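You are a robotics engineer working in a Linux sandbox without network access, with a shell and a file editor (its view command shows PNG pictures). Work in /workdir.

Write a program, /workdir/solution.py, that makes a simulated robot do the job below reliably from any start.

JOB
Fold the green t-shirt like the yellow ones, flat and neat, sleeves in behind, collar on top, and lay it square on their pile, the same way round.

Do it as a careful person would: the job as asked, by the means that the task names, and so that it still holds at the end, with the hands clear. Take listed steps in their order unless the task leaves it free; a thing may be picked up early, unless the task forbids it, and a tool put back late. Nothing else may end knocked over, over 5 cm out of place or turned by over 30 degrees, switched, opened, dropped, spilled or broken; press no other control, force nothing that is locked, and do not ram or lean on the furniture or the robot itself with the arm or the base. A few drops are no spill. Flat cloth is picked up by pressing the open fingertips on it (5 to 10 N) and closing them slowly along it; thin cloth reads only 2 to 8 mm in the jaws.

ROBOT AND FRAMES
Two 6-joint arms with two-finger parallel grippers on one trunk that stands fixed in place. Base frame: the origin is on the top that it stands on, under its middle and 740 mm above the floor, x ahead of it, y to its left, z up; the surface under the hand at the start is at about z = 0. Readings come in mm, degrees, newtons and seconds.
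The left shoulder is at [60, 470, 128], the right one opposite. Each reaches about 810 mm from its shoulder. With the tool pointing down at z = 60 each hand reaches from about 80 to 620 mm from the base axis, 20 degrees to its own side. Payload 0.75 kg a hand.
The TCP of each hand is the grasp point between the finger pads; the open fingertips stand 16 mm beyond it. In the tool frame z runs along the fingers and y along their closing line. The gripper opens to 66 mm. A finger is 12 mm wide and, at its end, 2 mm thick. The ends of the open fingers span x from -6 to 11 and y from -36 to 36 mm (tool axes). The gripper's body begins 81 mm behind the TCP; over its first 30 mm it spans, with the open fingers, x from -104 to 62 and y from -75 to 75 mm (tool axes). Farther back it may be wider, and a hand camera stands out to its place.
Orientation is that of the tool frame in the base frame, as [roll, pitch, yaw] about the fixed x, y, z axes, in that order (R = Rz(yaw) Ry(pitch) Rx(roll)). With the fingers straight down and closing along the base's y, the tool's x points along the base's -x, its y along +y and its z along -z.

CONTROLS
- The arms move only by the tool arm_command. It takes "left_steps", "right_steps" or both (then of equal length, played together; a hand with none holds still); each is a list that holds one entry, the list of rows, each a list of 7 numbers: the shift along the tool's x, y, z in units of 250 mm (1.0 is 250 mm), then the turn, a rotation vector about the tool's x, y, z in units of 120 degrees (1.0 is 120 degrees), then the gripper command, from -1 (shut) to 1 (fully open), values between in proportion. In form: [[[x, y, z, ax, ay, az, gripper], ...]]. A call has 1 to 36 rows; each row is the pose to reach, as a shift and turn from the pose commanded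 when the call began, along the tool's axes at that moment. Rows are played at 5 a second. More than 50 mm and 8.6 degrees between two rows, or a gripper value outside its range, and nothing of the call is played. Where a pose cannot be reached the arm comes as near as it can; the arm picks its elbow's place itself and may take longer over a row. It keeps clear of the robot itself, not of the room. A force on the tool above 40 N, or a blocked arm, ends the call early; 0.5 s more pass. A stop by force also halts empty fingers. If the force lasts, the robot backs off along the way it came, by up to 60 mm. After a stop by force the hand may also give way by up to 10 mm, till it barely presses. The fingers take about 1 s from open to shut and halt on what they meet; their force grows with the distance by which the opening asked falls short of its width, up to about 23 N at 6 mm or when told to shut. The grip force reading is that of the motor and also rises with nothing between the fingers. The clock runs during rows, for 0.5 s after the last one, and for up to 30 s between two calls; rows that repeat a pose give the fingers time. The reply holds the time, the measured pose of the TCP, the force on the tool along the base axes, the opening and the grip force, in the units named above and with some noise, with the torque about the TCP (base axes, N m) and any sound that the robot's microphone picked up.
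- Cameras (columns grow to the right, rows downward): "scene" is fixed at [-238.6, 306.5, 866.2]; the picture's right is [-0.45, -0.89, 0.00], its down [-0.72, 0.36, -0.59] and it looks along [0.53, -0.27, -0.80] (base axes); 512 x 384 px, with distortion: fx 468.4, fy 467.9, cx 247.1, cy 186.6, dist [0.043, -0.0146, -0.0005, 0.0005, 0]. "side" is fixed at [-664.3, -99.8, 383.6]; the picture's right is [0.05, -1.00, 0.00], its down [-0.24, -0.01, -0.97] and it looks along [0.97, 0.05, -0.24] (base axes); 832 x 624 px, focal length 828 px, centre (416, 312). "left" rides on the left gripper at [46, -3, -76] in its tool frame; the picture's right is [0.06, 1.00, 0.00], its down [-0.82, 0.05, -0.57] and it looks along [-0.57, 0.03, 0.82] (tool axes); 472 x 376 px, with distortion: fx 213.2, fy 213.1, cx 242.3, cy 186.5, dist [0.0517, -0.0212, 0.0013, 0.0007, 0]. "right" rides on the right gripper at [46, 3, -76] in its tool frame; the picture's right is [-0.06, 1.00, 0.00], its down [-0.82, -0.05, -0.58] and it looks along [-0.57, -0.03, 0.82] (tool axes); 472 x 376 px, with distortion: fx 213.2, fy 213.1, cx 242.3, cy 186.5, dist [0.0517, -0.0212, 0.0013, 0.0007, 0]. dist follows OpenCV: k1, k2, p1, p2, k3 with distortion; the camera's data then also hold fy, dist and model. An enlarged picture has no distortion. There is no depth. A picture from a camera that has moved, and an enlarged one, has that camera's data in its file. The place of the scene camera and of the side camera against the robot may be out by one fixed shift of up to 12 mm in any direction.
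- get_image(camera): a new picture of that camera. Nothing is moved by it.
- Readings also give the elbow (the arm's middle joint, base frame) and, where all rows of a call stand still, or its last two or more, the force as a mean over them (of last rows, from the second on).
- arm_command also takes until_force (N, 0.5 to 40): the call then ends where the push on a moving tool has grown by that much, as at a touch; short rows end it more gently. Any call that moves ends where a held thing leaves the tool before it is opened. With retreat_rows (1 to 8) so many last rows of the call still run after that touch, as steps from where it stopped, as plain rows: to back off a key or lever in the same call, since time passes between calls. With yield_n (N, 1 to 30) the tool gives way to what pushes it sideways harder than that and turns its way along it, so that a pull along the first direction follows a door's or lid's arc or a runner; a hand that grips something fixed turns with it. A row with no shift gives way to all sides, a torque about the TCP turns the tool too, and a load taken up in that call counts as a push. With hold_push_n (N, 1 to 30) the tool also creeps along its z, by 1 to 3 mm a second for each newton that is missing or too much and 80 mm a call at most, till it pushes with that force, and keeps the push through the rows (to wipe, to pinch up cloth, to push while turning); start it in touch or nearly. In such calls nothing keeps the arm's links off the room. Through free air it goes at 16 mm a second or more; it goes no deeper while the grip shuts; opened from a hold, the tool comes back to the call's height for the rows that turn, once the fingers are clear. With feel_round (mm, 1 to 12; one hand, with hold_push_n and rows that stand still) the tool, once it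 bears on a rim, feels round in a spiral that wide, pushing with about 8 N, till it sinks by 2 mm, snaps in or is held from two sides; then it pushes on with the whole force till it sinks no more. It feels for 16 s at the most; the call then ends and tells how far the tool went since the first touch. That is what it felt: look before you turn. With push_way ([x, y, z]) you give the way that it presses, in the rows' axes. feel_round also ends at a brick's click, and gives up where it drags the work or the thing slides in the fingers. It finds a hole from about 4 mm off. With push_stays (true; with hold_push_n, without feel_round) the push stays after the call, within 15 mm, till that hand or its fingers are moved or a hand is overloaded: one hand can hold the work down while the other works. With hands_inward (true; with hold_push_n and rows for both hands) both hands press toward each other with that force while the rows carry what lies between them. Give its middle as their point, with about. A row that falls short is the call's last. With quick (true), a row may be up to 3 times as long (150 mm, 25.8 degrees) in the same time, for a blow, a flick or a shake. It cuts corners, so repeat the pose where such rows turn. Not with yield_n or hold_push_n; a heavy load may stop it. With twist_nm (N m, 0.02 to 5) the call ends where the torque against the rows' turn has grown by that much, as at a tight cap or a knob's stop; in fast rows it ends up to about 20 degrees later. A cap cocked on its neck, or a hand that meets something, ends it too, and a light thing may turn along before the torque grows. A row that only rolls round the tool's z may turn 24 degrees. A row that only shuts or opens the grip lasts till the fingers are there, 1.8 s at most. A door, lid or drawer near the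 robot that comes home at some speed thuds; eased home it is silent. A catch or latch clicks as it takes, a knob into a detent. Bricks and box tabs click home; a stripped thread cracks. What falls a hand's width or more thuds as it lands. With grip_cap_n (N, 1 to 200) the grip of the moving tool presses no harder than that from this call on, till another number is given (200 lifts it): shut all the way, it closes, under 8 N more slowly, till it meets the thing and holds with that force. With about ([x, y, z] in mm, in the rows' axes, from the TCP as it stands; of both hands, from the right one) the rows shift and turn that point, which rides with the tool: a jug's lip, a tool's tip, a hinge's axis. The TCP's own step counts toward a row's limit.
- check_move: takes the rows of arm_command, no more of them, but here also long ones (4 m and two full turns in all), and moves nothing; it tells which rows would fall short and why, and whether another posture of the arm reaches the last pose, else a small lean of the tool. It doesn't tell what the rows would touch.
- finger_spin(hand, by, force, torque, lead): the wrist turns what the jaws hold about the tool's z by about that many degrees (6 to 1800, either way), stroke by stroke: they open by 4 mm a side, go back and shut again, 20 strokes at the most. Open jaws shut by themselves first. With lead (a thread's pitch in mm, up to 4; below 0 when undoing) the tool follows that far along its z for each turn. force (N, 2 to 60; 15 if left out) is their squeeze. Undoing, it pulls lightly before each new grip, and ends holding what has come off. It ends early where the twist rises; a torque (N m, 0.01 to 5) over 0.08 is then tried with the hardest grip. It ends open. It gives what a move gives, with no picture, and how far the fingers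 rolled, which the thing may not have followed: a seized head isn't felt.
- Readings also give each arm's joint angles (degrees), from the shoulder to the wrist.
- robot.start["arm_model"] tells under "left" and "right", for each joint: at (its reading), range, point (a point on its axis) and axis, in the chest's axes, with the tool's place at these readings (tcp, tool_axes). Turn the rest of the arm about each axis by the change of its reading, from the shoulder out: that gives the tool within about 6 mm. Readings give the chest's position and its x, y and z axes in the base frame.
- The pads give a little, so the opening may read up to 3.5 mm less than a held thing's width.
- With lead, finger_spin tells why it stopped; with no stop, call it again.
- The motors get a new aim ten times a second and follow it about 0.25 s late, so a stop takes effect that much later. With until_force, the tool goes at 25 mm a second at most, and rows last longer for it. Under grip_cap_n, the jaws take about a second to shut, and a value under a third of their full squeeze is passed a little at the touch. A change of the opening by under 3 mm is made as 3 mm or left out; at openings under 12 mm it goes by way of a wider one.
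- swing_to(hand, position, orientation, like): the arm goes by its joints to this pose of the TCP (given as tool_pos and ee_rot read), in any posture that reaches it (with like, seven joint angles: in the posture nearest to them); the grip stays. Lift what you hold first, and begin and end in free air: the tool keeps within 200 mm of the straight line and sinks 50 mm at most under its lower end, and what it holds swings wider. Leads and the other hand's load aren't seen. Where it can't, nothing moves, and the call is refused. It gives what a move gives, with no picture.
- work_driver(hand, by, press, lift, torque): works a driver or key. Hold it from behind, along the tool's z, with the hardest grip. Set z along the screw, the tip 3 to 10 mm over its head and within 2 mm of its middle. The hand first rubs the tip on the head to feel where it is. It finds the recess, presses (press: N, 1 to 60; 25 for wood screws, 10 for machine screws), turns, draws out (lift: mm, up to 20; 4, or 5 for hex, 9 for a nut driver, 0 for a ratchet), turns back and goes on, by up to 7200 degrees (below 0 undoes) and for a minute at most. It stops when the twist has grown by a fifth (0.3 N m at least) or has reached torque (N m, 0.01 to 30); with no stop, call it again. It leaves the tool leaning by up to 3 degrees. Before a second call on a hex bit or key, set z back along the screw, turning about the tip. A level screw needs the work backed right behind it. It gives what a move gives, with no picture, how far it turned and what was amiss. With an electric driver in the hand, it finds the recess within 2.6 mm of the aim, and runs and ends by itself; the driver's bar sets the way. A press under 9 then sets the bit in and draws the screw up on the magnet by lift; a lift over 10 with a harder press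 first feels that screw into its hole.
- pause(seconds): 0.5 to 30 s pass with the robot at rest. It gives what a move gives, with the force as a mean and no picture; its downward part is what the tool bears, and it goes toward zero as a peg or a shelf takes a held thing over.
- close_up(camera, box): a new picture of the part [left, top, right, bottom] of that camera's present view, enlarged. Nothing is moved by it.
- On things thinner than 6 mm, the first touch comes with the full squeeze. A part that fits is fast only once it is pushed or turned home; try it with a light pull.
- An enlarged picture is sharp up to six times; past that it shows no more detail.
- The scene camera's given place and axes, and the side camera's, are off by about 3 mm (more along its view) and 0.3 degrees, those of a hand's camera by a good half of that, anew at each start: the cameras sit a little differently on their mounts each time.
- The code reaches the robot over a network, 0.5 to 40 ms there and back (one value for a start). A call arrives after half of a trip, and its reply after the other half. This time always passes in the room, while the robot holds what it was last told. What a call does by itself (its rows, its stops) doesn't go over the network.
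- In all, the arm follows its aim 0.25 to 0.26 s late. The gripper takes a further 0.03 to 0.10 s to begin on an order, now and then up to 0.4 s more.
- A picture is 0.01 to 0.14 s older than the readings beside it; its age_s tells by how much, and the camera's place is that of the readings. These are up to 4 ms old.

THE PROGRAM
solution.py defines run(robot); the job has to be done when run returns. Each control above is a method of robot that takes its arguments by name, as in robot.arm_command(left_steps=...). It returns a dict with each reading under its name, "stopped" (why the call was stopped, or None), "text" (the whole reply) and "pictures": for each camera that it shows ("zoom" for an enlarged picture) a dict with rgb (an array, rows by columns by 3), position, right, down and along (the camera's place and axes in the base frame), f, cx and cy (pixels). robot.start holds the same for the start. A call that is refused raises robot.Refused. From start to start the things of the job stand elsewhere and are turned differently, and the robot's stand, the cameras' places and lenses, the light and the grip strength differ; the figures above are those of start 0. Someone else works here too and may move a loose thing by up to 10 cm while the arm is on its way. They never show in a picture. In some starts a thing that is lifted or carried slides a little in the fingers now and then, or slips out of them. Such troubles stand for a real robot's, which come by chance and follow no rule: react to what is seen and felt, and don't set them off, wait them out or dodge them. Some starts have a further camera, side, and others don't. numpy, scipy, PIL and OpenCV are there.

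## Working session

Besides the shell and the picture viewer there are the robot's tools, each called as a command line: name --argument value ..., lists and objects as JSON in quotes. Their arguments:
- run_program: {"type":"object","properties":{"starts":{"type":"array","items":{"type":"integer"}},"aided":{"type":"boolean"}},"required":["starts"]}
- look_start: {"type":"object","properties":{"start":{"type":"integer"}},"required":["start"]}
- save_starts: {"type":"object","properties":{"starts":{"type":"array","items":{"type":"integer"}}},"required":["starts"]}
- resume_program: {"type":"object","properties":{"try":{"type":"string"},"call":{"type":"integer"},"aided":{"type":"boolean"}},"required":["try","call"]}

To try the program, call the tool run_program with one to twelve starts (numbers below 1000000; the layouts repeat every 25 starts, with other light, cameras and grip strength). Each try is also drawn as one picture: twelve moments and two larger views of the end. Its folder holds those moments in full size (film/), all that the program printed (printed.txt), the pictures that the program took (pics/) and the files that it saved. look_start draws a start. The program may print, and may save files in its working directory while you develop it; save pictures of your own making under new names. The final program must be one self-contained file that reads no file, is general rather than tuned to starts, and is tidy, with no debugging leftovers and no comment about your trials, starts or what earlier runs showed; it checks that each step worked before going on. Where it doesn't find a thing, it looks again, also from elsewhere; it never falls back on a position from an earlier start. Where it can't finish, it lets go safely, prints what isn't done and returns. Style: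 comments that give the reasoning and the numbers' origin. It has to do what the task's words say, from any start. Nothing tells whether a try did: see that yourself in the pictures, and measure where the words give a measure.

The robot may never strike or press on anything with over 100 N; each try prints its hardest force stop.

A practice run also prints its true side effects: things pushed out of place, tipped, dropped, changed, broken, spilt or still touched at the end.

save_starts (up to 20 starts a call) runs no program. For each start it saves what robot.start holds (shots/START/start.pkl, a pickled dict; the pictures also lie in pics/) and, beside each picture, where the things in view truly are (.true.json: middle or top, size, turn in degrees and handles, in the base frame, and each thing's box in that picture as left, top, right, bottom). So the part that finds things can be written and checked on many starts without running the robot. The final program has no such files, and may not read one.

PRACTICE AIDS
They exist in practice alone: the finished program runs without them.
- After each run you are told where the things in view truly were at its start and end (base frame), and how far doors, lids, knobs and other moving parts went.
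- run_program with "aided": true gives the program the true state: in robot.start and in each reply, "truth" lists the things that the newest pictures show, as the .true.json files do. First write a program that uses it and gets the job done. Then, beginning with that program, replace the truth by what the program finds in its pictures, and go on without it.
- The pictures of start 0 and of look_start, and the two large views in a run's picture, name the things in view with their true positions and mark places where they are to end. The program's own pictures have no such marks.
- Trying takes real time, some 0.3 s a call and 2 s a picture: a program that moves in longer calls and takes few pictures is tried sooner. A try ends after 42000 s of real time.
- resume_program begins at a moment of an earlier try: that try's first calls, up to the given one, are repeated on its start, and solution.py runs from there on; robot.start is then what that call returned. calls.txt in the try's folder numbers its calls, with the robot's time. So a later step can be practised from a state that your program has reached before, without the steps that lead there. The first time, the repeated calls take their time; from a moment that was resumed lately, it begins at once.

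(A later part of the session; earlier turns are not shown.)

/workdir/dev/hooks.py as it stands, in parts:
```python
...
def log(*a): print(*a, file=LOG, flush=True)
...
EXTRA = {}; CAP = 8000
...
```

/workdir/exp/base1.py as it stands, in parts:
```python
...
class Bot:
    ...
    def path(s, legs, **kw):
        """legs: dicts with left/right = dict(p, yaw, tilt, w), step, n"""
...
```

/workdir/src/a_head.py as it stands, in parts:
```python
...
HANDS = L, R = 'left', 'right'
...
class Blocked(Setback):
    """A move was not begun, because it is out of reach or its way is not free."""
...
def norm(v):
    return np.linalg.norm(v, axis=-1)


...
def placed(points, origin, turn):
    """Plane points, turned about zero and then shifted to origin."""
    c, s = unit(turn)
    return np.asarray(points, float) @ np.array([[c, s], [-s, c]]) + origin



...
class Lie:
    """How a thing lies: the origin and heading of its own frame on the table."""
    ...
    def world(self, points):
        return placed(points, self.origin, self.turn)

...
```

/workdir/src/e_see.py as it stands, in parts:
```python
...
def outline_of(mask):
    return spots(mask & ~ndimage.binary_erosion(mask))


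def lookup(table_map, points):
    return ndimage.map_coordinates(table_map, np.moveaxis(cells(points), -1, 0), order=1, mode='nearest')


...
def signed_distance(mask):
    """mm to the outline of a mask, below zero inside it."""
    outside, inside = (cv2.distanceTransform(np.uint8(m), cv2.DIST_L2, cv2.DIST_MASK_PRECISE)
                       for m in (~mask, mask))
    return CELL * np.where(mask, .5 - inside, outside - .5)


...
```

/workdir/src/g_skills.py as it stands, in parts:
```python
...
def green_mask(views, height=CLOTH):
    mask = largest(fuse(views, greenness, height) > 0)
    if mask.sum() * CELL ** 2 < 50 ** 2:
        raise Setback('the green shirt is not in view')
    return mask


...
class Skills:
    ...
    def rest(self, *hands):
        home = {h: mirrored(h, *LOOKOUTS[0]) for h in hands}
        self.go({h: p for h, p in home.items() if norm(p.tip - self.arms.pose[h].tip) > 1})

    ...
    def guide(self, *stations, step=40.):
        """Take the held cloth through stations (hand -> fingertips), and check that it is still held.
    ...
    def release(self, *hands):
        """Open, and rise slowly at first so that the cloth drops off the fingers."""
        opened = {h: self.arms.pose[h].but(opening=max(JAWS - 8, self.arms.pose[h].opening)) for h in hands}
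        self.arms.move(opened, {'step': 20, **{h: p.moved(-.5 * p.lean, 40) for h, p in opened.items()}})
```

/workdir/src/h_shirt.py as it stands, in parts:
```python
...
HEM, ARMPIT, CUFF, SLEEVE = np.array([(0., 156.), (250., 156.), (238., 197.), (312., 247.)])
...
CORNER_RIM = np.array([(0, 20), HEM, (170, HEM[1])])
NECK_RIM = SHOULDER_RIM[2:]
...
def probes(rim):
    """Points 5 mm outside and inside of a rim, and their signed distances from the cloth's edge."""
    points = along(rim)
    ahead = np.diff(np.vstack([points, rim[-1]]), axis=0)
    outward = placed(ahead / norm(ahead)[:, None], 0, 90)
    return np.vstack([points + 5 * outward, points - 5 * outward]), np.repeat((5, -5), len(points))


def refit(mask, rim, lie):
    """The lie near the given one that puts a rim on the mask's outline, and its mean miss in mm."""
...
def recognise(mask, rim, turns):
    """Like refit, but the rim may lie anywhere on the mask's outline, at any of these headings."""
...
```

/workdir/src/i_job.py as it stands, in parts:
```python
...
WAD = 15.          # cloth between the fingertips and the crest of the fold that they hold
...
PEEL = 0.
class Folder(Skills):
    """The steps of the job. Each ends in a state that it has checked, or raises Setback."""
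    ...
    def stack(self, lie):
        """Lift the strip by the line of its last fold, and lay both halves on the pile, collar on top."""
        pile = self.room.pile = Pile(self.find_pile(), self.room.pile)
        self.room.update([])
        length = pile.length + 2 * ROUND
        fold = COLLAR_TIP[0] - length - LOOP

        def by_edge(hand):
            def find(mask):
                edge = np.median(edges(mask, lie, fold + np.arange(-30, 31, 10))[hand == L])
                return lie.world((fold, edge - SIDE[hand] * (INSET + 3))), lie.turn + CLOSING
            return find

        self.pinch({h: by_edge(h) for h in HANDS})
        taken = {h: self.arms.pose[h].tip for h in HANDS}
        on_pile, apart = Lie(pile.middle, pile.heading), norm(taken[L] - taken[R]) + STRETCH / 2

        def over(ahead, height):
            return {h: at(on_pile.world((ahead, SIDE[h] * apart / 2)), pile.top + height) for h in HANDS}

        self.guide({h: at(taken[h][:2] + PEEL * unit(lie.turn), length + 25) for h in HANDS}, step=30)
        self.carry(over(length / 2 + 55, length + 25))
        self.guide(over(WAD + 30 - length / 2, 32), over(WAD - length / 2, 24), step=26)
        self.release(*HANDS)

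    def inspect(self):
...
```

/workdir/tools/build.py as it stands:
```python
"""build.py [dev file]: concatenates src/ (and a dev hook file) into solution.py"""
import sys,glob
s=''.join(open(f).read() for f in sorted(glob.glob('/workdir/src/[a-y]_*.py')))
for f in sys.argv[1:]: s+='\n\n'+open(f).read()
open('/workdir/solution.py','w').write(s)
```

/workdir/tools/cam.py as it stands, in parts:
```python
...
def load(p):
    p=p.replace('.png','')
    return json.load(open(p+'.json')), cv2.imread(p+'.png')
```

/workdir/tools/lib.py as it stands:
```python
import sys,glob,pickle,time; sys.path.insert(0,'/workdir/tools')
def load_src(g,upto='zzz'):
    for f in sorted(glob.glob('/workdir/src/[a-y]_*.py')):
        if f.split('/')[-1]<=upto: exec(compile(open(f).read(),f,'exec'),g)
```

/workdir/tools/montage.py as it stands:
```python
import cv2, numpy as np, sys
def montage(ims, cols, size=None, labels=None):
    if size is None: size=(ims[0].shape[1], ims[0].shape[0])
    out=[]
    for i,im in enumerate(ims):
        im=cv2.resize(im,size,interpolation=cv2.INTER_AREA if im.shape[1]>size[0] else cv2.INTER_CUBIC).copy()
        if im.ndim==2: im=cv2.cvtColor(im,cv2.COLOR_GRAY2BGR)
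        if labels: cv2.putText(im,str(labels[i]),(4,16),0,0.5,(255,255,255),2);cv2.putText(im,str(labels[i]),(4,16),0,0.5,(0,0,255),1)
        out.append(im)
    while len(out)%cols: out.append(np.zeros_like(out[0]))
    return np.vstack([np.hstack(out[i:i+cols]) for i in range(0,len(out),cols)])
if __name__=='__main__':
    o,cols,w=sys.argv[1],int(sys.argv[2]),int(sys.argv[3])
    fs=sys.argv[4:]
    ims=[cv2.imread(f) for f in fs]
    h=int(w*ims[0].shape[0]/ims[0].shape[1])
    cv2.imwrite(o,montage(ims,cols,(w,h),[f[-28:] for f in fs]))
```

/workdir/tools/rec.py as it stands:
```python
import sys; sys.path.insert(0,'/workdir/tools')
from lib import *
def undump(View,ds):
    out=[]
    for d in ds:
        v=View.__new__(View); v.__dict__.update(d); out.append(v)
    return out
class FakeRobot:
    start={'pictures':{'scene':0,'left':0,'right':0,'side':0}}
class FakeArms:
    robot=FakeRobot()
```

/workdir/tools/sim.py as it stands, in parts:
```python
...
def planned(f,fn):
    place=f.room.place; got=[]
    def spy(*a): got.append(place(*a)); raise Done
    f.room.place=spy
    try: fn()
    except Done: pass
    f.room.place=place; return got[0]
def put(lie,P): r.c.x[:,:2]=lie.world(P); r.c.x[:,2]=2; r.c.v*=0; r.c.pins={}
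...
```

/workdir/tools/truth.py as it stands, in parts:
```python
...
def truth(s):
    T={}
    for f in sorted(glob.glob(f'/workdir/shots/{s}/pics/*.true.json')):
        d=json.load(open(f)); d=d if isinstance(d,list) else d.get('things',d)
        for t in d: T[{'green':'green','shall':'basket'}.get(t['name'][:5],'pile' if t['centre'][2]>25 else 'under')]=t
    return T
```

```bash
cd /workdir; for s in 4 5 12 13 16 24; do echo == $s; grep -v '^ *#' /tmp/sim/0_start$s/log.txt | grep -v SNAP | grep -v POSES | cut -c1-260 | grep -B5 SETBACK; done; cat tools/truth.py; python3 - <<'E'
import sys; sys.path.insert(0,'/workdir/tools')
from truth import truth
import numpy as np
for s in range(25):
    T=truth(s); print(s,{k:(np.round(v['centre'][:2]).tolist(),round(v.get('yaw') or 0)) for k,v in T.items()})
E
```

```text
== 4
    > nip ({left:P([235.  14.   0.],y-10,l[10. -2.]),right:P([378. -11.   0.],y-10,l[-20.   3.])},6.0) t=117 real=32
  > guide ({left:[235.  14. 253.],right:[378. -11. 253.]}) t=121 real=32
  > carry ({left:[187. -66. 290.],right:[ 243. -206.  290.]}) t=124 real=32
    > guide ({left:[228.   7. 227.],right:[368. -32. 227.]},{left:[211. -10. 217.],right:[338. -84. 217.]},{left:[195. -37. 275.],right:[ 290. -152.  275.]},{left:[187. -66. 290.],right:[ 243. -206.  290.]}) t=124 real=32
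  > guide ({left:[ -34. -154.   69.],right:[  23. -294.   69.]},{left:[ -61. -165.   61.],right:[  -5. -305.   61.]}) t=126 real=32
    SETBACK the way of a hand is not free
== 5
    > nip ({left:P([236.  14.   0.],y-10,l[10. -2.]),right:P([378. -11.   0.],y-10,l[-20.   3.])},6.0) t=117 real=32
  > guide ({left:[236.  14. 253.],right:[378. -11. 253.]}) t=121 real=32
  > carry ({left:[ 207. -100.  290.],right:[ 263. -240.  290.]}) t=124 real=33
    > guide ({left:[230.   4. 228.],right:[370. -35. 228.]},{left:[218. -22. 217.],right:[345. -96. 217.]},{left:[209. -61. 275.],right:[ 304. -176.  275.]},{left:[ 207. -100.  290.],right:[ 263. -240.  290.]}) t=124 real=33
  > guide ({left:[ -14. -189.   69.],right:[  43. -329.   69.]},{left:[ -42. -200.   61.],right:[  15. -340.   61.]}) t=127 real=33
    SETBACK the way of a hand is not free
== 12
        > guide ({left:[306. 134. 135.],right:[ 463. -242.  135.]},{left:[272. 112. 289.],right:[ 391. -279.  289.]},{left:[227.  77. 366.],right:[ 289. -329.  366.]},{left:[188.  44. 385.],right:[ 201. -368.  385.]}) t=67 real=23
      > guide ({left:[598.  57.  15.],right:[ 611. -356.   15.]}) t=70 real=23
    > release (left,right) t=74 real=23
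  < lay_side Lie([ 465. -340.],80.0)
  > find_ends (Lie([ 465. -340.],80.0)) t=75 real=24
    SETBACK the shirt does not lie flat
== 13
        > guide ({left:[351.  -1. 135.],right:[ 590. -331.  135.]},{left:[307.  41. 289.],right:[ 489. -325.  289.]},{left:[250.  92. 366.],right:[ 343. -308.  366.]},{left:[203. 127. 385.],right:[ 216. -286.  385.]}) t=69 real=23
      > guide ({left:[613. 139.  15.],right:[ 626. -273.   15.]}) t=72 real=23
    > release (left,right) t=76 real=23
  < lay_side Lie([ 480. -258.],80.0)
  > find_ends (Lie([ 480. -258.],80.0)) t=78 real=23
    SETBACK the shirt does not lie flat
== 16
        > guide ({left:[334. -23. 135.],right:[ 575. -353.  135.]},{left:[289.   2. 289.],right:[ 472. -364.  289.]},{left:[229.  29. 366.],right:[ 323. -371.  366.]},{left:[181.  44. 385.],right:[ 193. -368.  385.]}) t=68 real=24
      > guide ({left:[590.  57.  15.],right:[ 603. -356.   15.]}) t=72 real=24
    > release (left,right) t=76 real=25
  < lay_side Lie([ 458. -340.],80.0)
  > find_ends (Lie([ 458. -340.],80.0)) t=77 real=25
    SETBACK the shirt does not lie flat
== 24
        > guide ({left:[118. 192. 135.],right:[475.  -3. 135.]},{left:[ 65. 209. 289.],right:[385. -44. 289.]},{left:[ -2. 227. 366.],right:[252. -95. 366.]},{left:[-53. 236. 385.],right:[ 132. -132.  385.]}) t=68 real=22
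      > guide ({left:[313. 421.  15.],right:[499.  52.  15.]}) t=72 real=23
    > release (left,right) t=75 real=23
  < lay_side Lie([360.   5.],105.0)
  > find_ends (Lie([360.   5.],105.0)) t=77 real=23
    SETBACK the shirt does not lie flat
import json,glob
def truth(s):
    T={}
    for f in sorted(glob.glob(f'/workdir/shots/{s}/pics/*.true.json')):
        d=json.load(open(f)); d=d if isinstance(d,list) else d.get('things',d)
        for t in d: T[{'green':'green','shall':'basket'}.get(t['name'][:5],'pile' if t['centre'][2]>25 else 'under')]=t
    return T
0 {'green': ([41.0, 243.0], 0), 'basket': ([400.0, 520.0], -90), 'pile': ([108.0, -197.0], -91), 'under': ([106.0, -195.0], -94)}
1 {'green': ([191.0, 145.0], 0), 'basket': ([500.0, 470.0], -90), 'pile': ([128.0, -239.0], -63)}
2 {'green': ([202.0, 30.0], 0), 'pile': ([184.0, -238.0], -99), 'under': ([182.0, -240.0], -102), 'basket': ([500.0, 370.0], -90)}
3 {'green': ([2.0, 219.0], 0), 'basket': ([400.0, 520.0], -90), 'pile': ([60.0, -239.0], -103)}
4 {'green': ([171.0, 125.0], 0), 'basket': ([450.0, 420.0], -90)}
5 {'green': ([165.0, 165.0], 0), 'basket': ([450.0, 420.0], -90), 'pile': ([78.0, -233.0], -68), 'under': ([75.0, -231.0], -70)}
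6 {'green': ([141.0, 182.0], 0), 'basket': ([500.0, 470.0], -90), 'pile': ([111.0, -215.0], -67), 'under': ([108.0, -213.0], -70)}
7 {'green': ([94.0, 193.0], 0), 'basket': ([450.0, 520.0], -90), 'pile': ([105.0, -251.0], -107), 'under': ([103.0, -247.0], -110)}
8 {'green': ([147.0, 140.0], 0), 'basket': ([500.0, 470.0], -90), 'pile': ([144.0, -177.0], -99), 'under': ([143.0, -179.0], -102)}
9 {'green': ([164.0, 206.0], 0), 'basket': ([450.0, 520.0], -90), 'pile': ([166.0, -239.0], -94), 'under': ([164.0, -239.0], -97)}
10 {'green': ([134.0, 182.0], 0), 'pile': ([197.0, -137.0], -81), 'under': ([197.0, -128.0], -84), 'basket': ([500.0, 470.0], -90)}
11 {'green': ([219.0, 147.0], 0), 'pile': ([153.0, -191.0], -72), 'under': ([152.0, -184.0], -75), 'basket': ([500.0, 420.0], -90)}
12 {'green': ([195.0, 180.0], 0), 'basket': ([500.0, 470.0], -90), 'pile': ([179.0, -202.0], -105), 'under': ([177.0, -199.0], -108)}
13 {'green': ([221.0, 47.0], 0), 'pile': ([196.0, -228.0], -75), 'under': ([195.0, -219.0], -77), 'basket': ([500.0, 370.0], -90)}
14 {'green': ([124.0, 218.0], 0), 'basket': ([500.0, 470.0], -90), 'pile': ([205.0, -200.0], -90), 'under': ([204.0, -198.0], -93)}
15 {'green': ([143.0, 202.0], 0), 'basket': ([500.0, 470.0], -90), 'pile': ([101.0, -222.0], -91), 'under': ([99.0, -220.0], -94)}
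16 {'green': ([200.0, 2.0], 0), 'pile': ([134.0, -237.0], -109), 'under': ([132.0, -231.0], -111), 'basket': ([500.0, 370.0], -90)}
17 {'green': ([164.0, 207.0], 0), 'basket': ([450.0, 520.0], -90), 'pile': ([94.0, -188.0], -73)}
18 {'green': ([205.0, 216.0], 0), 'basket': ([500.0, 470.0], -90), 'pile': ([206.0, -258.0], -96), 'under': ([204.0, -260.0], -99)}
19 {'green': ([215.0, 237.0], 0), 'basket': ([500.0, 520.0], -90), 'pile': ([217.0, -245.0], -87), 'under': ([217.0, -241.0], -90)}
20 {'green': ([178.0, 128.0], 0), 'basket': ([450.0, 420.0], -90), 'pile': ([150.0, -204.0], -62), 'under': ([146.0, -205.0], -64)}
21 {'green': ([83.0, 192.0], 0), 'basket': ([450.0, 470.0], -90), 'pile': ([116.0, -195.0], -88), 'under': ([114.0, -191.0], -91)}
22 {'green': ([197.0, 183.0], 0), 'basket': ([500.0, 470.0], -90), 'pile': ([204.0, -217.0], -66), 'under': ([201.0, -216.0], -68)}
23 {'green': ([124.0, 139.0], 0), 'basket': ([400.0, 420.0], -90), 'pile': ([106.0, -224.0], -107), 'under': ([105.0, -219.0], -110)}
24 {'green': ([212.0, 155.0], 0), 'basket': ([500.0, 470.0], -90), 'pile': ([230.0, -156.0], -67), 'under': ([227.0, -154.0], -69)}
```

```bash
cd /workdir; cat tools/top.py; ls /tmp/sim/0_start12/ | head -50; for s in 12 13 16 24; do ls /tmp/sim/0_start$s/d*find_ends*; done; python3 tools/top.py view/sheet.jpg 4 /tmp/sim/0_start{12,13,16,24}/d*find_ends.pkl
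```

```text
"""top.py out cols files...: fused top views of dumps, with the true corners."""
import sys; sys.path.insert(0,'/workdir/tools')
from rec import *
import os
load_src(globals())
from montage import montage
def ortho(views,xs,ys,z=4,power=3):
    grid=plane(xs,ys,z); tot=0; W=1e-30
    for v in views:
        rgb,seen=v.sample(grid); b=rgb.max(-1); robot=(b<30)|((b<110)&(saturation(rgb)<.3))|(rgb[...,2]>rgb[...,1]); seen&=~(robot&(greenness(rgb)<.5))
        ray=grid-np.float32(v.pos); f2=(ray*ray).sum(-1); w=seen*np.float64(v.focal[0]**2*ray[...,2]**4/f2**3)**power; tot=tot+w[...,None]*rgb; W=W+w
    return np.uint8(np.clip(tot/W[...,None]*1.25,0,255))
def draw(f,res=1.3,box=eval(os.environ.get("BOX","(20,700,-400,420)"))):
    d=pickle.load(open(f,'rb')); views=undump(View,d['views']); xs,ys=np.arange(box[1],box[0],-res),np.arange(box[3],box[2],-res)
    im=ortho(views,xs,ys)[...,::-1].copy(); px=lambda p:tuple(np.int32([(box[3]-p[1])/res,(box[1]-p[0])/res]).tolist())
    t=d['truth']
    if t:
        for i,c in enumerate(t['own_corners']+[t['neck']]): cv2.circle(im,px(c),3,(0,0,255),-1); cv2.putText(im,'0123n'[i],px(np.add(c[:2],(0,-6))),0,.6,(255,255,255),2)
    cv2.putText(im,f.split('start')[-1][:-4],(5,22),0,.7,(255,255,255),2); return im
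if __name__=='__main__':
    ims=[draw(f) for f in sys.argv[3:]]; c=int(sys.argv[2]); w=min(1900//c,900); cv2.imwrite(sys.argv[1],montage(ims,c,(w,w*ims[0].shape[0]//ims[0].shape[1])))
d001_get_bearings.pkl
d003_pinch.pkl
d007_pinch.pkl
d011_tell_lay.pkl
d013_pinch.pkl
d017_find_ends.pkl
film.png
frames.pkl
log.txt
s002_nip.jpg
s004_trail.jpg
s005_trail.jpg
s006_nip.jpg
s008_carry.jpg
s009_lay_diagonal.jpg
s010_release.jpg
s012_nip.jpg
s014_carry.jpg
s015_lay_side.jpg
s016_release.jpg
s018_release.jpg
s019_end.jpg
state038_take_far_corners.pkl
state053_lay_diagonal.pkl
state070_lay_side.pkl
/tmp/sim/0_start12/d017_find_ends.pkl
/tmp/sim/0_start13/d017_find_ends.pkl
/tmp/sim/0_start16/d017_find_ends.pkl
/tmp/sim/0_start24/d017_find_ends.pkl
```

View /workdir/view/sheet.jpg

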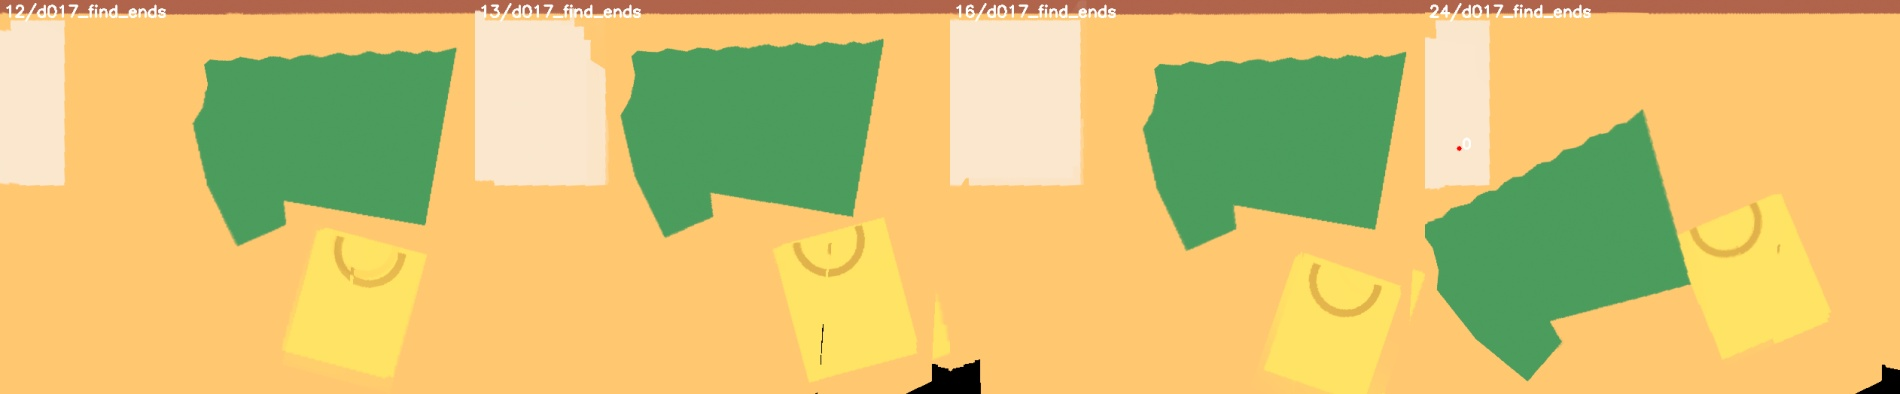

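```bash
cd /workdir; cat tools/rec.py; cat > /tmp/t.py <<'E'
import sys; sys.path.insert(0,'/workdir/tools')
from rec import *
load_src(globals())
for s in (12,13,16,24):
    d=pickle.load(open(f'/tmp/sim/0_start{s}/d017_find_ends.pkl','rb')); views=undump(View,d['views']); _,o,t=d['args'][0]
    mask=green_mask(views[:5])
    for rim in (CORNER_RIM,NECK_RIM):
        l,m=recognise(mask,rim,t+np.arange(-20,21,5)); print(s,o,t,l.origin.round(),round(l.turn,1),round(m,2), refit(mask,rim,Lie(o,t))[1])
E
python3 /tmp/t.py
```

```text
import sys; sys.path.insert(0,'/workdir/tools')
from lib import *
def undump(View,ds):
    out=[]
    for d in ds:
        v=View.__new__(View); v.__dict__.update(d); out.append(v)
    return out
class FakeRobot:
    start={'pictures':{'scene':0,'left':0,'right':0,'side':0}}
class FakeArms:
    robot=FakeRobot()
12 [ 465. -340.] 80 [ 464. -341.] 80.0 0.61 0.6085294909775257
12 [ 465. -340.] 80 [ 337. -302.] 51.2 7.51 0.541894777615865
13 [ 480.  -257.5] 80 [ 479. -259.] 80.1 0.6 0.6008205056190491
13 [ 480.  -257.5] 80 [ 372. -232.] 55.9 7.75 0.5192216396331787
16 [ 457.5 -340. ] 80 [ 457. -341.] 80.2 0.65 0.6506340309977532
16 [ 457.5 -340. ] 80 [ 329. -301.] 50.9 7.53 0.5990640838940938
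24 [360.   5.] 105 [360.   1.] 104.6 0.67 0.6726037705317139
24 [360.   5.] 105 [401.  32.] 125.5 3.62 0.7497982581456503
```

```bash
cd /workdir; cat >> /tmp/t.py <<'E'
    rim=NECK_RIM; distance, (points, expected) = signed_distance(mask), probes(rim)
    outline, anchor = outline_of(mask)[::2], rim[len(rim) // 2]
    for turn in t+np.arange(-20,21,5):
        found = lookup(distance, outline[:, None] + placed(points[::3] - anchor, 0, turn))
        miss = np.minimum(abs(found - expected[::3]), 20).mean(1); print(turn,miss.min().round(1),outline[miss.argmin()],end='; ')
    print(Lie(o,t).world(anchor), norm(outline-Lie(o,t).world(anchor)).min())
E
python3 /tmp/t.py
```

```text
12 [ 465. -340.] 80 [ 464. -341.] 80.0 0.61 0.6085294909775257
12 [ 465. -340.] 80 [ 337. -302.] 51.2 7.51 0.541894777615865
60 8.5 [597.5  42.5]; 65 9.3 [597.5  47.5]; 70 9.9 [ 477.5 -342.5]; 75 10.1 [ 570.  -357.5]; 80 10.8 [ 567.5 -357.5]; 85 11.6 [ 557.5 -355. ]; 90 12.1 [ 560. -355.]; 95 12.7 [ 567.5 -357.5]; 100 12.3 [350.   47.5]; [516.67324596  68.22895004] 75.89547250318137
13 [ 480.  -257.5] 80 [ 479. -259.] 80.1 0.6 0.6008205056190491
13 [ 480.  -257.5] 80 [ 372. -232.] 55.9 7.75 0.5192216396331787
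60 8.2 [610.  122.5]; 65 9.3 [610.  127.5]; 70 9.9 [ 582.5 -277.5]; 75 10.1 [ 475.  -257.5]; 80 10.9 [ 580. -275.]; 85 11.7 [ 577.5 -275. ]; 90 12.4 [ 572.5 -275. ]; 95 12.8 [ 585.  -277.5]; 100 13.3 [ 585.  -277.5]; [531.67324596 150.72895004] 75.89547250318137
16 [ 457.5 -340. ] 80 [ 457. -341.] 80.2 0.65 0.6506340309977532
16 [ 457.5 -340. ] 80 [ 329. -301.] 50.9 7.53 0.5990640838940938
60 8.0 [587.5  42.5]; 65 9.0 [587.5  47.5]; 70 9.9 [ 495.  -347.5]; 75 10.0 [ 560.  -357.5]; 80 10.8 [ 560.  -357.5]; 85 11.6 [ 560.  -357.5]; 90 12.2 [ 560.  -357.5]; 95 12.7 [ 560.  -357.5]; 100 12.2 [340.  45.]; [509.17324596  68.22895004] 79.89042663367587
24 [360.   5.] 105 [360.   1.] 104.6 0.67 0.6726037705317139
24 [360.   5.] 105 [401.  32.] 125.5 3.62 0.7497982581456503
85 8.0 [317.5 405. ]; 90 8.8 [317.5 410. ]; 95 8.4 [285. 415.]; 100 8.4 [285. 415.]; 105 10.5 [207.5 395. ]; 110 7.6 [207.5 395. ]; 115 5.9 [207.5 395. ]; 120 4.5 [177.5 380. ]; 125 3.3 [152.5 360. ]; [234.30685594 396.8191337 ] 26.868508940021282
```

```bash
cd /workdir; python3 - <<'E'
s=open('src/h_shirt.py').read()
s=s.replace("outline_of(mask)[::2], rim","outline_of(mask), rim")
open('src/h_shirt.py','w').write(s)
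s=open('src/i_job.py').read()
s=s.replace("""        self.guide(over(WAD + 30 - length / 2, 32), over(WAD - length / 2, 24), step=26)
        self.release(*HANDS)
""","""        # The mast can keep the left arm from the pile's near end; the right hand then does the rest.
        for short in range(0, 100, 15):
            with contextlib.suppress(Blocked):
                end = WAD + short - length / 2
                self.guide(over(end + 30, 32), over(end, 24), step=26)
                return self.release(*HANDS)
        raise Blocked('the pile is out of reach')
""")
open('src/i_job.py','w').write(s)
E
cat > dev/var2.py <<'E'

# ---- aided stand-ins and variants
def _front_up(self, neck):
    c = np.array(DEV['truth']['own_corners'])[:, :2]
    up = norm(c[0] - neck.world(HEM)) < norm(c[1] - neck.world(HEM)); log('FRONT UP', up); return up
Folder.front_up = _front_up
CAP = 5600
def variant():
    global CLOSING, PEEL
    k = [200, 201, 202, 203, 206, 207, 208, 209, 211, 212, 214, 218].index(START) if START >= 200 else 0
    CLOSING = (90., 0.)[k % 2]; PEEL = (0., 0., 110., 110., -110., -110.)[k % 6]
    if k % 4 == 1: EXTRA['grip_cap_n'] = 20
    log('VARIANT', CLOSING, PEEL, EXTRA)
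E
python3 tools/build.py dev/hooks.py; for s in 4 5 12 24; do echo $s; done | xargs -P 2 -I{} sh -c 'KIN=1 OMP_NUM_THREADS=1 python3 tools/sim.py {} 0 2>&1 | tail -3; grep "> guide" /tmp/sim/0_start{}/log.txt | tail -1'; python3 tools/build.py dev/hooks.py dev/var2.py; FLAT=1 OMP_NUM_THREADS=1 timeout 400 python3 tools/sim.py 9 0
```

```text
5 0 robot s 145 real 33 extent on pile [136. -60.] [498. 378.] neck [410. 345.] hems [[182.0, 3.0], [237.0, -31.0]]
  > guide ({left:[  -0. -183.   69.],right:[  56. -323.   69.]},{left:[ -28. -195.   61.],right:[  29. -335.   61.]}) t=127 real=32
4 0 robot s 145 real 34 extent on pile [ 141. -100.] [504. 338.] neck [416. 305.] hems [[188.0, -37.0], [242.0, -71.0]]
  > guide ({left:[ -20. -148.   69.],right:[  36. -288.   69.]},{left:[ -47. -159.   61.],right:[   9. -300.   61.]}) t=126 real=33
12 0 robot s 142 real 34 extent on pile [-151.  146.] [273. 540.] neck [207. 492.] hems [[-115.0, 237.0], [-74.0, 188.0]]
  > guide ({left:[ 131. -112.   69.],right:[  92. -259.   69.]},{left:[ 102. -104.   61.],right:[  63. -251.   61.]}) t=126 real=33
24 0 robot s 142 real 34 extent on pile [-60. 132.] [367. 329.] neck [353. 258.] hems [[-58.0, 256.0], [-56.0, 192.0]]
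  > guide ({left:[ 137. -112.   69.],right:[ 196. -253.   69.]},{left:[ 109. -124.   61.],right:[ 169. -265.   61.]}) t=127 real=33
9 0 robot s 19 real 11 extent on pile [ 735. 1070.] [1171. 1562.] neck [1154. 1343.] hems [[735.0, 1450.0], [756.0, 1139.0]]Traceback (most recent call last):
  File "/workdir/tools/sim.py", line 142, in <module>
    try: M.run(r)
         ~~~~~^^^
  File "/workdir/solution.py", line 1376, in run
    try: _run(Spy(robot))
         ~~~~^^^^^^^^^^^^
  File "/workdir/solution.py", line 1280, in run
    folder.stack(folder.find_strip(folder.fold_sides(*folder.spread())))
                                                      ~~~~~~~~~~~~~^^
  File "/workdir/solution.py", line 1354, in wrapped
    out = fn(self, *a, **k); return out
  File "/workdir/solution.py", line 1163, in spread
    hem, neck = self.find_ends(self.lay_side())
                               ~~~~~~~~~~~~~^^
  File "/workdir/tools/sim.py", line 123, in flat
    def flat(f): M.DEV['folder']=f; lie=planned(f,lambda:side(f)); put(lie,r.c.P); return lie
                                        ~~~~~~~^^^^^^^^^^^^^^^^^^
  File "/workdir/tools/sim.py", line 117, in planned
    try: fn()
         ~~^^
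  File "/workdir/tools/sim.py", line 123, in <lambda>
    def flat(f): M.DEV['folder']=f; lie=planned(f,lambda:side(f)); put(lie,r.c.P); return lie
                                                         ~~~~^^^
  File "/workdir/solution.py", line 1351, in wrapped
    if name in STAGES: save_state(name, a)
                       ~~~~~~~~~~^^^^^^^^^
  File "/workdir/solution.py", line 1344, in save_state
    pickle.dump(dict(stage=name, t=now(), args=plain(args), errors=f.errors, room=room, views=[dict(vars(v)) for v in f.views], commanded=A.commanded, offsets=A.offsets,
    ~~~~~~~~~~~^^^^^^^^^^^^^^^^^^^^^^^^^^^^^^^^^^^^^^^^^^^^^^^^^^^^^^^^^^^^^^^^^^^^^^^^^^^^^^^^^^^^^^^^^^^^^^^^^^^^^^^^^^^^^^^^^^^^^^^^^^^^^^^^^^^^^^^^^^^^^^^^^^^^^^^^^^
                     pose={h: vars(p) for h, p in A.pose.items()}, reading={k: v for k, v in A.reading.items() if k != 'pictures'}), open(f'state{f.robot.calls:03d}_{name}.pkl', 'wb'))
                     ^^^^^^^^^^^^^^^^^^^^^^^^^^^^^^^^^^^^^^^^^^^^^^^^^^^^^^^^^^^^^^^^^^^^^^^^^^^^^^^^^^^^^^^^^^^^^^^^^^^^^^^^^^^^^^^^^^^^^^^^^^^^^^^^^^^^^^^^^^^^^^^^^^^^^^^^^^^^^^^^^^^
AttributeError: Can't get local object 'planned.<locals>.spy'
```

```bash
cd /workdir; sed -i 's/    f.room.place=place; return got\[0\]/    del f.room.place; return got[0]/; s/    f.room.place=spy/    M.save_state=lambda *a:0; f.room.place=spy/' tools/sim.py; python3 tools/build.py dev/hooks.py dev/var2.py; mkdir -p old/012; cp solution.py old/012/
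```

```text
(no output)
```

run_program --starts '[200,201,202,203,206,207,208,209,211,212,214,218]' --aided true

```text
start 200: the program ran to its end; ended at 176 s after 146 calls; force stops 0; side effects: school tee is still touched; picture: runs/012_start200/film.png
truly, at the start (base frame, mm): green t-shirt middle [41.0, 243.0, 22.0], its own corners (two of the hem, then the upper outer ends) [[71.0, 196.0, 3.0], [35.0, 246.0, 2.0], [98.0, 284.0, 1.0], [-67.0, 184.0, 2.0]], the middle of its top edge [0.0, 284.0, 2.0], 22% lying open; shallow washing basket middle [400.0, 520.0, 35.0], turned -90.0 degrees; folded yellow t-shirt middle [108.0, -197.0, 31.0], turned -91.0 degrees; folded yellow t-shirt middle [106.0, -195.0, 10.0], turned -94.0 degrees
truly, at the end (base frame, mm): green t-shirt middle [420.0, 54.0, 7.0], its own corners (two of the hem, then the upper outer ends) [[331.0, 21.0, 17.0], [492.0, -193.0, 17.0], [231.0, -62.0, 2.0], [502.0, 308.0, 25.0]], the middle of its top edge [303.0, 185.0, 2.0], 64% lying open; folded yellow t-shirt middle [108.0, -197.0, 31.0], turned -91.0 degrees; folded yellow t-shirt middle [106.0, -195.0, 10.0], turned -94.0 degrees; shallow washing basket middle [400.0, 520.0, 35.0], turned -90.0 degrees
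Setback: the shirt does not lie flat

start 201: the program ran to its end; ended at 129 s after 101 calls; force stops 0; side effects: none; picture: runs/012_start201/film.png
truly, at the start (base frame, mm): green t-shirt middle [191.0, 145.0, 22.0], its own corners (two of the hem, then the upper outer ends) [[216.0, 95.0, 3.0], [185.0, 149.0, 2.0], [252.0, 180.0, 1.0], [78.0, 97.0, 2.0]], the middle of its top edge [155.0, 190.0, 2.0], 22% lying open; shallow washing basket middle [500.0, 470.0, 35.0], turned -90.0 degrees; folded yellow t-shirt middle [128.0, -239.0, 31.0], turned -63.0 degrees
truly, at the end (base frame, mm): green t-shirt middle [195.0, 91.0, 34.0], its own corners (two of the hem, then the upper outer ends) [[231.0, 66.0, 64.0], [185.0, 16.0, 8.0], [258.0, 138.0, 1.0], [180.0, 139.0, 17.0]], the middle of its top edge [213.0, 22.0, 4.0], 16% lying open; shallow washing basket middle [500.0, 470.0, 35.0], turned -90.0 degrees; folded yellow t-shirt middle [128.0, -239.0, 31.0], turned -63.0 degrees; folded yellow t-shirt middle [125.0, -240.0, 10.0], turned -65.0 degrees
Setback: a corner of the shirt is not where it should be
Setback: stopped in row 2 (right hand): the held thing left the tool; the commanded pose is now the measured one

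start 202: the program ran to its end; ended at 171 s after 137 calls; force stops 0; side effects: school tee is still touched; picture: runs/012_start202/film.png
truly, at the start (base frame, mm): green t-shirt middle [202.0, 30.0, 22.0], its own corners (two of the hem, then the upper outer ends) [[226.0, -20.0, 3.0], [196.0, 34.0, 2.0], [264.0, 63.0, 1.0], [88.0, -16.0, 2.0]], the middle of its top edge [167.0, 75.0, 2.0], 22% lying open; shallow washing basket middle [500.0, 370.0, 35.0], turned -90.0 degrees; folded yellow t-shirt middle [184.0, -238.0, 31.0], turned -99.0 degrees; folded yellow t-shirt middle [182.0, -240.0, 10.0], turned -102.0 degrees
truly, at the end (base frame, mm): green t-shirt middle [149.0, 144.0, 348.0], its own corners (two of the hem, then the upper outer ends) [[126.0, 32.0, 171.0], [64.0, -132.0, 387.0], [160.0, 196.0, 354.0], [255.0, 278.0, 289.0]], the middle of its top edge [221.0, 331.0, 372.0], 20% lying open; folded yellow t-shirt middle [184.0, -238.0, 31.0], turned -99.0 degrees; folded yellow t-shirt middle [182.0, -240.0, 10.0], turned -102.0 degrees
Setback: the shirt does not lie flat

start 203: the program ran to its end; ended at 185 s after 147 calls; force stops 0; side effects: school tee is still touched; picture: runs/012_start203/film.png
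truly, at the start (base frame, mm): green t-shirt middle [2.0, 219.0, 22.0], its own corners (two of the hem, then the upper outer ends) [[33.0, 173.0, 3.0], [-5.0, 222.0, 2.0], [58.0, 262.0, 1.0], [-105.0, 157.0, 2.0]], the middle of its top edge [-40.0, 259.0, 2.0], 22% lying open; shallow washing basket middle [400.0, 520.0, 35.0], turned -90.0 degrees; folded yellow t-shirt middle [60.0, -239.0, 31.0], turned -103.0 degrees
truly, at the end (base frame, mm): green t-shirt middle [224.0, -282.0, 191.0], its own corners (two of the hem, then the upper outer ends) [[228.0, -247.0, 123.0], [157.0, -379.0, 91.0], [224.0, -297.0, 98.0], [244.0, -167.0, 132.0]], the middle of its top edge [259.0, -334.0, 83.0], 16% lying open; folded yellow t-shirt middle [60.0, -239.0, 31.0], turned -103.0 degrees; folded yellow t-shirt middle [59.0, -238.0, 10.0], turned -105.0 degrees

start 206: the program ran to its end; ended at 185 s after 141 calls; force stops 0; side effects: school tee is still touched; picture: runs/012_start206/film.png
truly, at the start (base frame, mm): green t-shirt middle [141.0, 182.0, 22.0], its own corners (two of the hem, then the upper outer ends) [[167.0, 133.0, 3.0], [135.0, 186.0, 2.0], [202.0, 218.0, 1.0], [28.0, 133.0, 2.0]], the middle of its top edge [104.0, 226.0, 2.0], 22% lying open; shallow washing basket middle [500.0, 470.0, 35.0], turned -90.0 degrees; folded yellow t-shirt middle [111.0, -215.0, 31.0], turned -67.0 degrees; folded yellow t-shirt middle [108.0, -213.0, 10.0], turned -70.0 degrees
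truly, at the end (base frame, mm): green t-shirt middle [360.0, 94.0, 9.0], its own corners (two of the hem, then the upper outer ends) [[175.0, 7.0, 2.0], [194.0, -32.0, 2.0], [398.0, 200.0, 1.0], [482.0, 96.0, 7.0]], the middle of its top edge [522.0, 186.0, 2.0], 47% lying open; folded yellow t-shirt middle [111.0, -215.0, 31.0], turned -67.0 degrees; folded yellow t-shirt middle [108.0, -213.0, 10.0], turned -70.0 degrees; shallow washing basket middle [500.0, 470.0, 35.0], turned -90.0 degrees

start 207: the program ran to its end; ended at 166 s after 141 calls; force stops 0; side effects: school tee is still touched; picture: runs/012_start207/film.png
truly, at the start (base frame, mm): green t-shirt middle [94.0, 193.0, 22.0], its own corners (two of the hem, then the upper outer ends) [[110.0, 140.0, 3.0], [89.0, 198.0, 2.0], [160.0, 217.0, 1.0], [-26.0, 166.0, 2.0]], the middle of its top edge [66.0, 244.0, 2.0], 22% lying open; shallow washing basket middle [450.0, 520.0, 35.0], turned -90.0 degrees; folded yellow t-shirt middle [105.0, -251.0, 31.0], turned -107.0 degrees; folded yellow t-shirt middle [103.0, -247.0, 10.0], turned -110.0 degrees
truly, at the end (base frame, mm): green t-shirt middle [460.0, -1.0, 6.0], its own corners (two of the hem, then the upper outer ends) [[275.0, 186.0, 5.0], [257.0, -117.0, 2.0], [548.0, -213.0, 30.0], [541.0, 220.0, 2.0]], the middle of its top edge [465.0, -15.0, 6.0], 69% lying open; folded yellow t-shirt middle [105.0, -251.0, 31.0], turned -107.0 degrees; folded yellow t-shirt middle [103.0, -247.0, 10.0], turned -110.0 degrees; shallow washing basket middle [450.0, 520.0, 35.0], turned -90.0 degrees
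Setback: stopped in row 2 (left hand): the held thing left the tool; the commanded pose is now the measured one

start 208: the program ran to its end; ended at 167 s after 144 calls; force stops 0; side effects: school tee is still touched; picture: runs/012_start208/film.png
truly, at the start (base frame, mm): green t-shirt middle [147.0, 140.0, 22.0], its own corners (two of the hem, then the upper outer ends) [[150.0, 84.0, 3.0], [143.0, 146.0, 2.0], [217.0, 147.0, 1.0], [24.0, 141.0, 2.0]], the middle of its top edge [131.0, 195.0, 2.0], 22% lying open; shallow washing basket middle [500.0, 470.0, 35.0], turned -90.0 degrees; folded yellow t-shirt middle [144.0, -177.0, 31.0], turned -99.0 degrees; folded yellow t-shirt middle [143.0, -179.0, 10.0], turned -102.0 degrees
truly, at the end (base frame, mm): green t-shirt middle [482.0, 46.0, 8.0], its own corners (two of the hem, then the upper outer ends) [[355.0, -9.0, 3.0], [494.0, -226.0, 25.0], [309.0, 21.0, 6.0], [563.0, 270.0, 2.0]], the middle of its top edge [483.0, 208.0, 2.0], 52% lying open; folded yellow t-shirt middle [144.0, -177.0, 31.0], turned -99.0 degrees; folded yellow t-shirt middle [143.0, -179.0, 10.0], turned -102.0 degrees; shallow washing basket middle [500.0, 470.0, 35.0], turned -90.0 degrees
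Setback: the shirt does not lie flat

start 209: the program ran to its end; ended at 133 s after 112 calls; force stops 0; side effects: school tee is still touched; picture: runs/012_start209/film.png
truly, at the start (base frame, mm): green t-shirt middle [164.0, 206.0, 22.0], its own corners (two of the hem, then the upper outer ends) [[165.0, 150.0, 3.0], [160.0, 212.0, 2.0], [234.0, 211.0, 1.0], [41.0, 211.0, 2.0]], the middle of its top edge [150.0, 262.0, 2.0], 22% lying open; shallow washing basket middle [450.0, 520.0, 35.0], turned -90.0 degrees; folded yellow t-shirt middle [166.0, -239.0, 31.0], turned -94.0 degrees; folded yellow t-shirt middle [164.0, -239.0, 10.0], turned -97.0 degrees
truly, at the end (base frame, mm): green t-shirt middle [452.0, 37.0, 6.0], its own corners (two of the hem, then the upper outer ends) [[252.0, 209.0, 2.0], [253.0, -101.0, 2.0], [489.0, -205.0, 18.0], [549.0, 299.0, 14.0]], the middle of its top edge [464.0, 35.0, 10.0], 70% lying open; shallow washing basket middle [450.0, 520.0, 35.0], turned -90.0 degrees; folded yellow t-shirt middle [166.0, -239.0, 31.0], turned -94.0 degrees; folded yellow t-shirt middle [164.0, -239.0, 10.0], turned -97.0 degrees

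start 211: the program ran to its end; ended at 173 s after 137 calls; force stops 0; side effects: school tee is still touched; picture: runs/012_start211/film.png
truly, at the start (base frame, mm): green t-shirt middle [219.0, 147.0, 22.0], its own corners (two of the hem, then the upper outer ends) [[229.0, 93.0, 3.0], [215.0, 153.0, 2.0], [287.0, 164.0, 1.0], [97.0, 133.0, 2.0]], the middle of its top edge [197.0, 200.0, 2.0], 22% lying open; shallow washing basket middle [500.0, 420.0, 35.0], turned -90.0 degrees; folded yellow t-shirt middle [153.0, -191.0, 31.0], turned -72.0 degrees; folded yellow t-shirt middle [152.0, -184.0, 10.0], turned -75.0 degrees
truly, at the end (base frame, mm): green t-shirt middle [204.0, -6.0, 325.0], its own corners (two of the hem, then the upper outer ends) [[276.0, -91.0, 177.0], [200.0, -267.0, 369.0], [185.0, -66.0, 182.0], [227.0, 198.0, 300.0]], the middle of its top edge [187.0, 166.0, 301.0], 22% lying open; folded yellow t-shirt middle [153.0, -191.0, 31.0], turned -72.0 degrees; folded yellow t-shirt middle [152.0, -184.0, 10.0], turned -75.0 degrees
Setback: the shirt does not lie flat

start 212: the program ran to its end; ended at 188 s after 156 calls; force stops 0; side effects: school tee is still touched; picture: runs/012_start212/film.png
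truly, at the start (base frame, mm): green t-shirt middle [195.0, 180.0, 22.0], its own corners (two of the hem, then the upper outer ends) [[223.0, 132.0, 3.0], [189.0, 183.0, 2.0], [253.0, 219.0, 1.0], [85.0, 124.0, 2.0]], the middle of its top edge [155.0, 222.0, 2.0], 22% lying open; shallow washing basket middle [500.0, 470.0, 35.0], turned -90.0 degrees; folded yellow t-shirt middle [179.0, -202.0, 31.0], turned -105.0 degrees; folded yellow t-shirt middle [177.0, -199.0, 10.0], turned -108.0 degrees
truly, at the end (base frame, mm): green t-shirt middle [190.0, 155.0, 301.0], its own corners (two of the hem, then the upper outer ends) [[135.0, 189.0, 342.0], [129.0, -117.0, 376.0], [173.0, 192.0, 217.0], [269.0, 283.0, 125.0]], the middle of its top edge [208.0, 302.0, 359.0], 21% lying open; folded yellow t-shirt middle [179.0, -202.0, 31.0], turned -105.0 degrees; folded yellow t-shirt middle [177.0, -199.0, 10.0], turned -108.0 degrees

start 214: the program ran to its end; ended at 60 s after 50 calls; force stops 0; side effects: none; picture: runs/012_start214/film.png
truly, at the start (base frame, mm): green t-shirt middle [124.0, 218.0, 22.0], its own corners (two of the hem, then the upper outer ends) [[154.0, 171.0, 3.0], [118.0, 221.0, 2.0], [181.0, 259.0, 1.0], [16.0, 159.0, 2.0]], the middle of its top edge [83.0, 259.0, 2.0], 22% lying open; folded yellow t-shirt middle [205.0, -200.0, 31.0], turned -90.0 degrees; folded yellow t-shirt middle [204.0, -198.0, 10.0], turned -93.0 degrees; shallow washing basket middle [500.0, 470.0, 35.0], turned -90.0 degrees
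truly, at the end (base frame, mm): green t-shirt middle [124.0, 218.0, 22.0], its own corners (two of the hem, then the upper outer ends) [[154.0, 171.0, 3.0], [118.0, 221.0, 2.0], [181.0, 259.0, 1.0], [16.0, 159.0, 2.0]], the middle of its top edge [83.0, 259.0, 2.0], 22% lying open; folded yellow t-shirt middle [205.0, -200.0, 31.0], turned -90.0 degrees; shallow washing basket middle [500.0, 470.0, 35.0], turned -90.0 degrees; folded yellow t-shirt middle [204.0, -198.0, 10.0], turned -93.0 degrees
Setback: a corner of the shirt is not where it should be
Setback: a corner of the shirt is not where it should be

start 218: the program ran to its end; ended at 164 s after 128 calls; force stops 0; side effects: school tee is still touched; picture: runs/012_start218/film.png
truly, at the start (base frame, mm): green t-shirt middle [205.0, 216.0, 22.0], its own corners (two of the hem, then the upper outer ends) [[233.0, 168.0, 3.0], [199.0, 219.0, 2.0], [263.0, 255.0, 1.0], [95.0, 161.0, 2.0]], the middle of its top edge [165.0, 258.0, 2.0], 22% lying open; folded yellow t-shirt middle [206.0, -258.0, 31.0], turned -96.0 degrees; shallow washing basket middle [500.0, 470.0, 35.0], turned -90.0 degrees; folded yellow t-shirt middle [204.0, -260.0, 10.0], turned -99.0 degrees
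truly, at the end (base frame, mm): green t-shirt middle [100.0, -68.0, 54.0], its own corners (two of the hem, then the upper outer ends) [[32.0, 13.0, 52.0], [30.0, -131.0, 263.0], [40.0, -92.0, 1.0], [324.0, -39.0, 17.0]], the middle of its top edge [154.0, -3.0, 4.0], 33% lying open; folded yellow t-shirt middle [204.0, -260.0, 10.0], turned -99.0 degrees; folded yellow t-shirt middle [206.0, -258.0, 31.0], turned -96.0 degrees
Setback: the shirt does not lie flat
```

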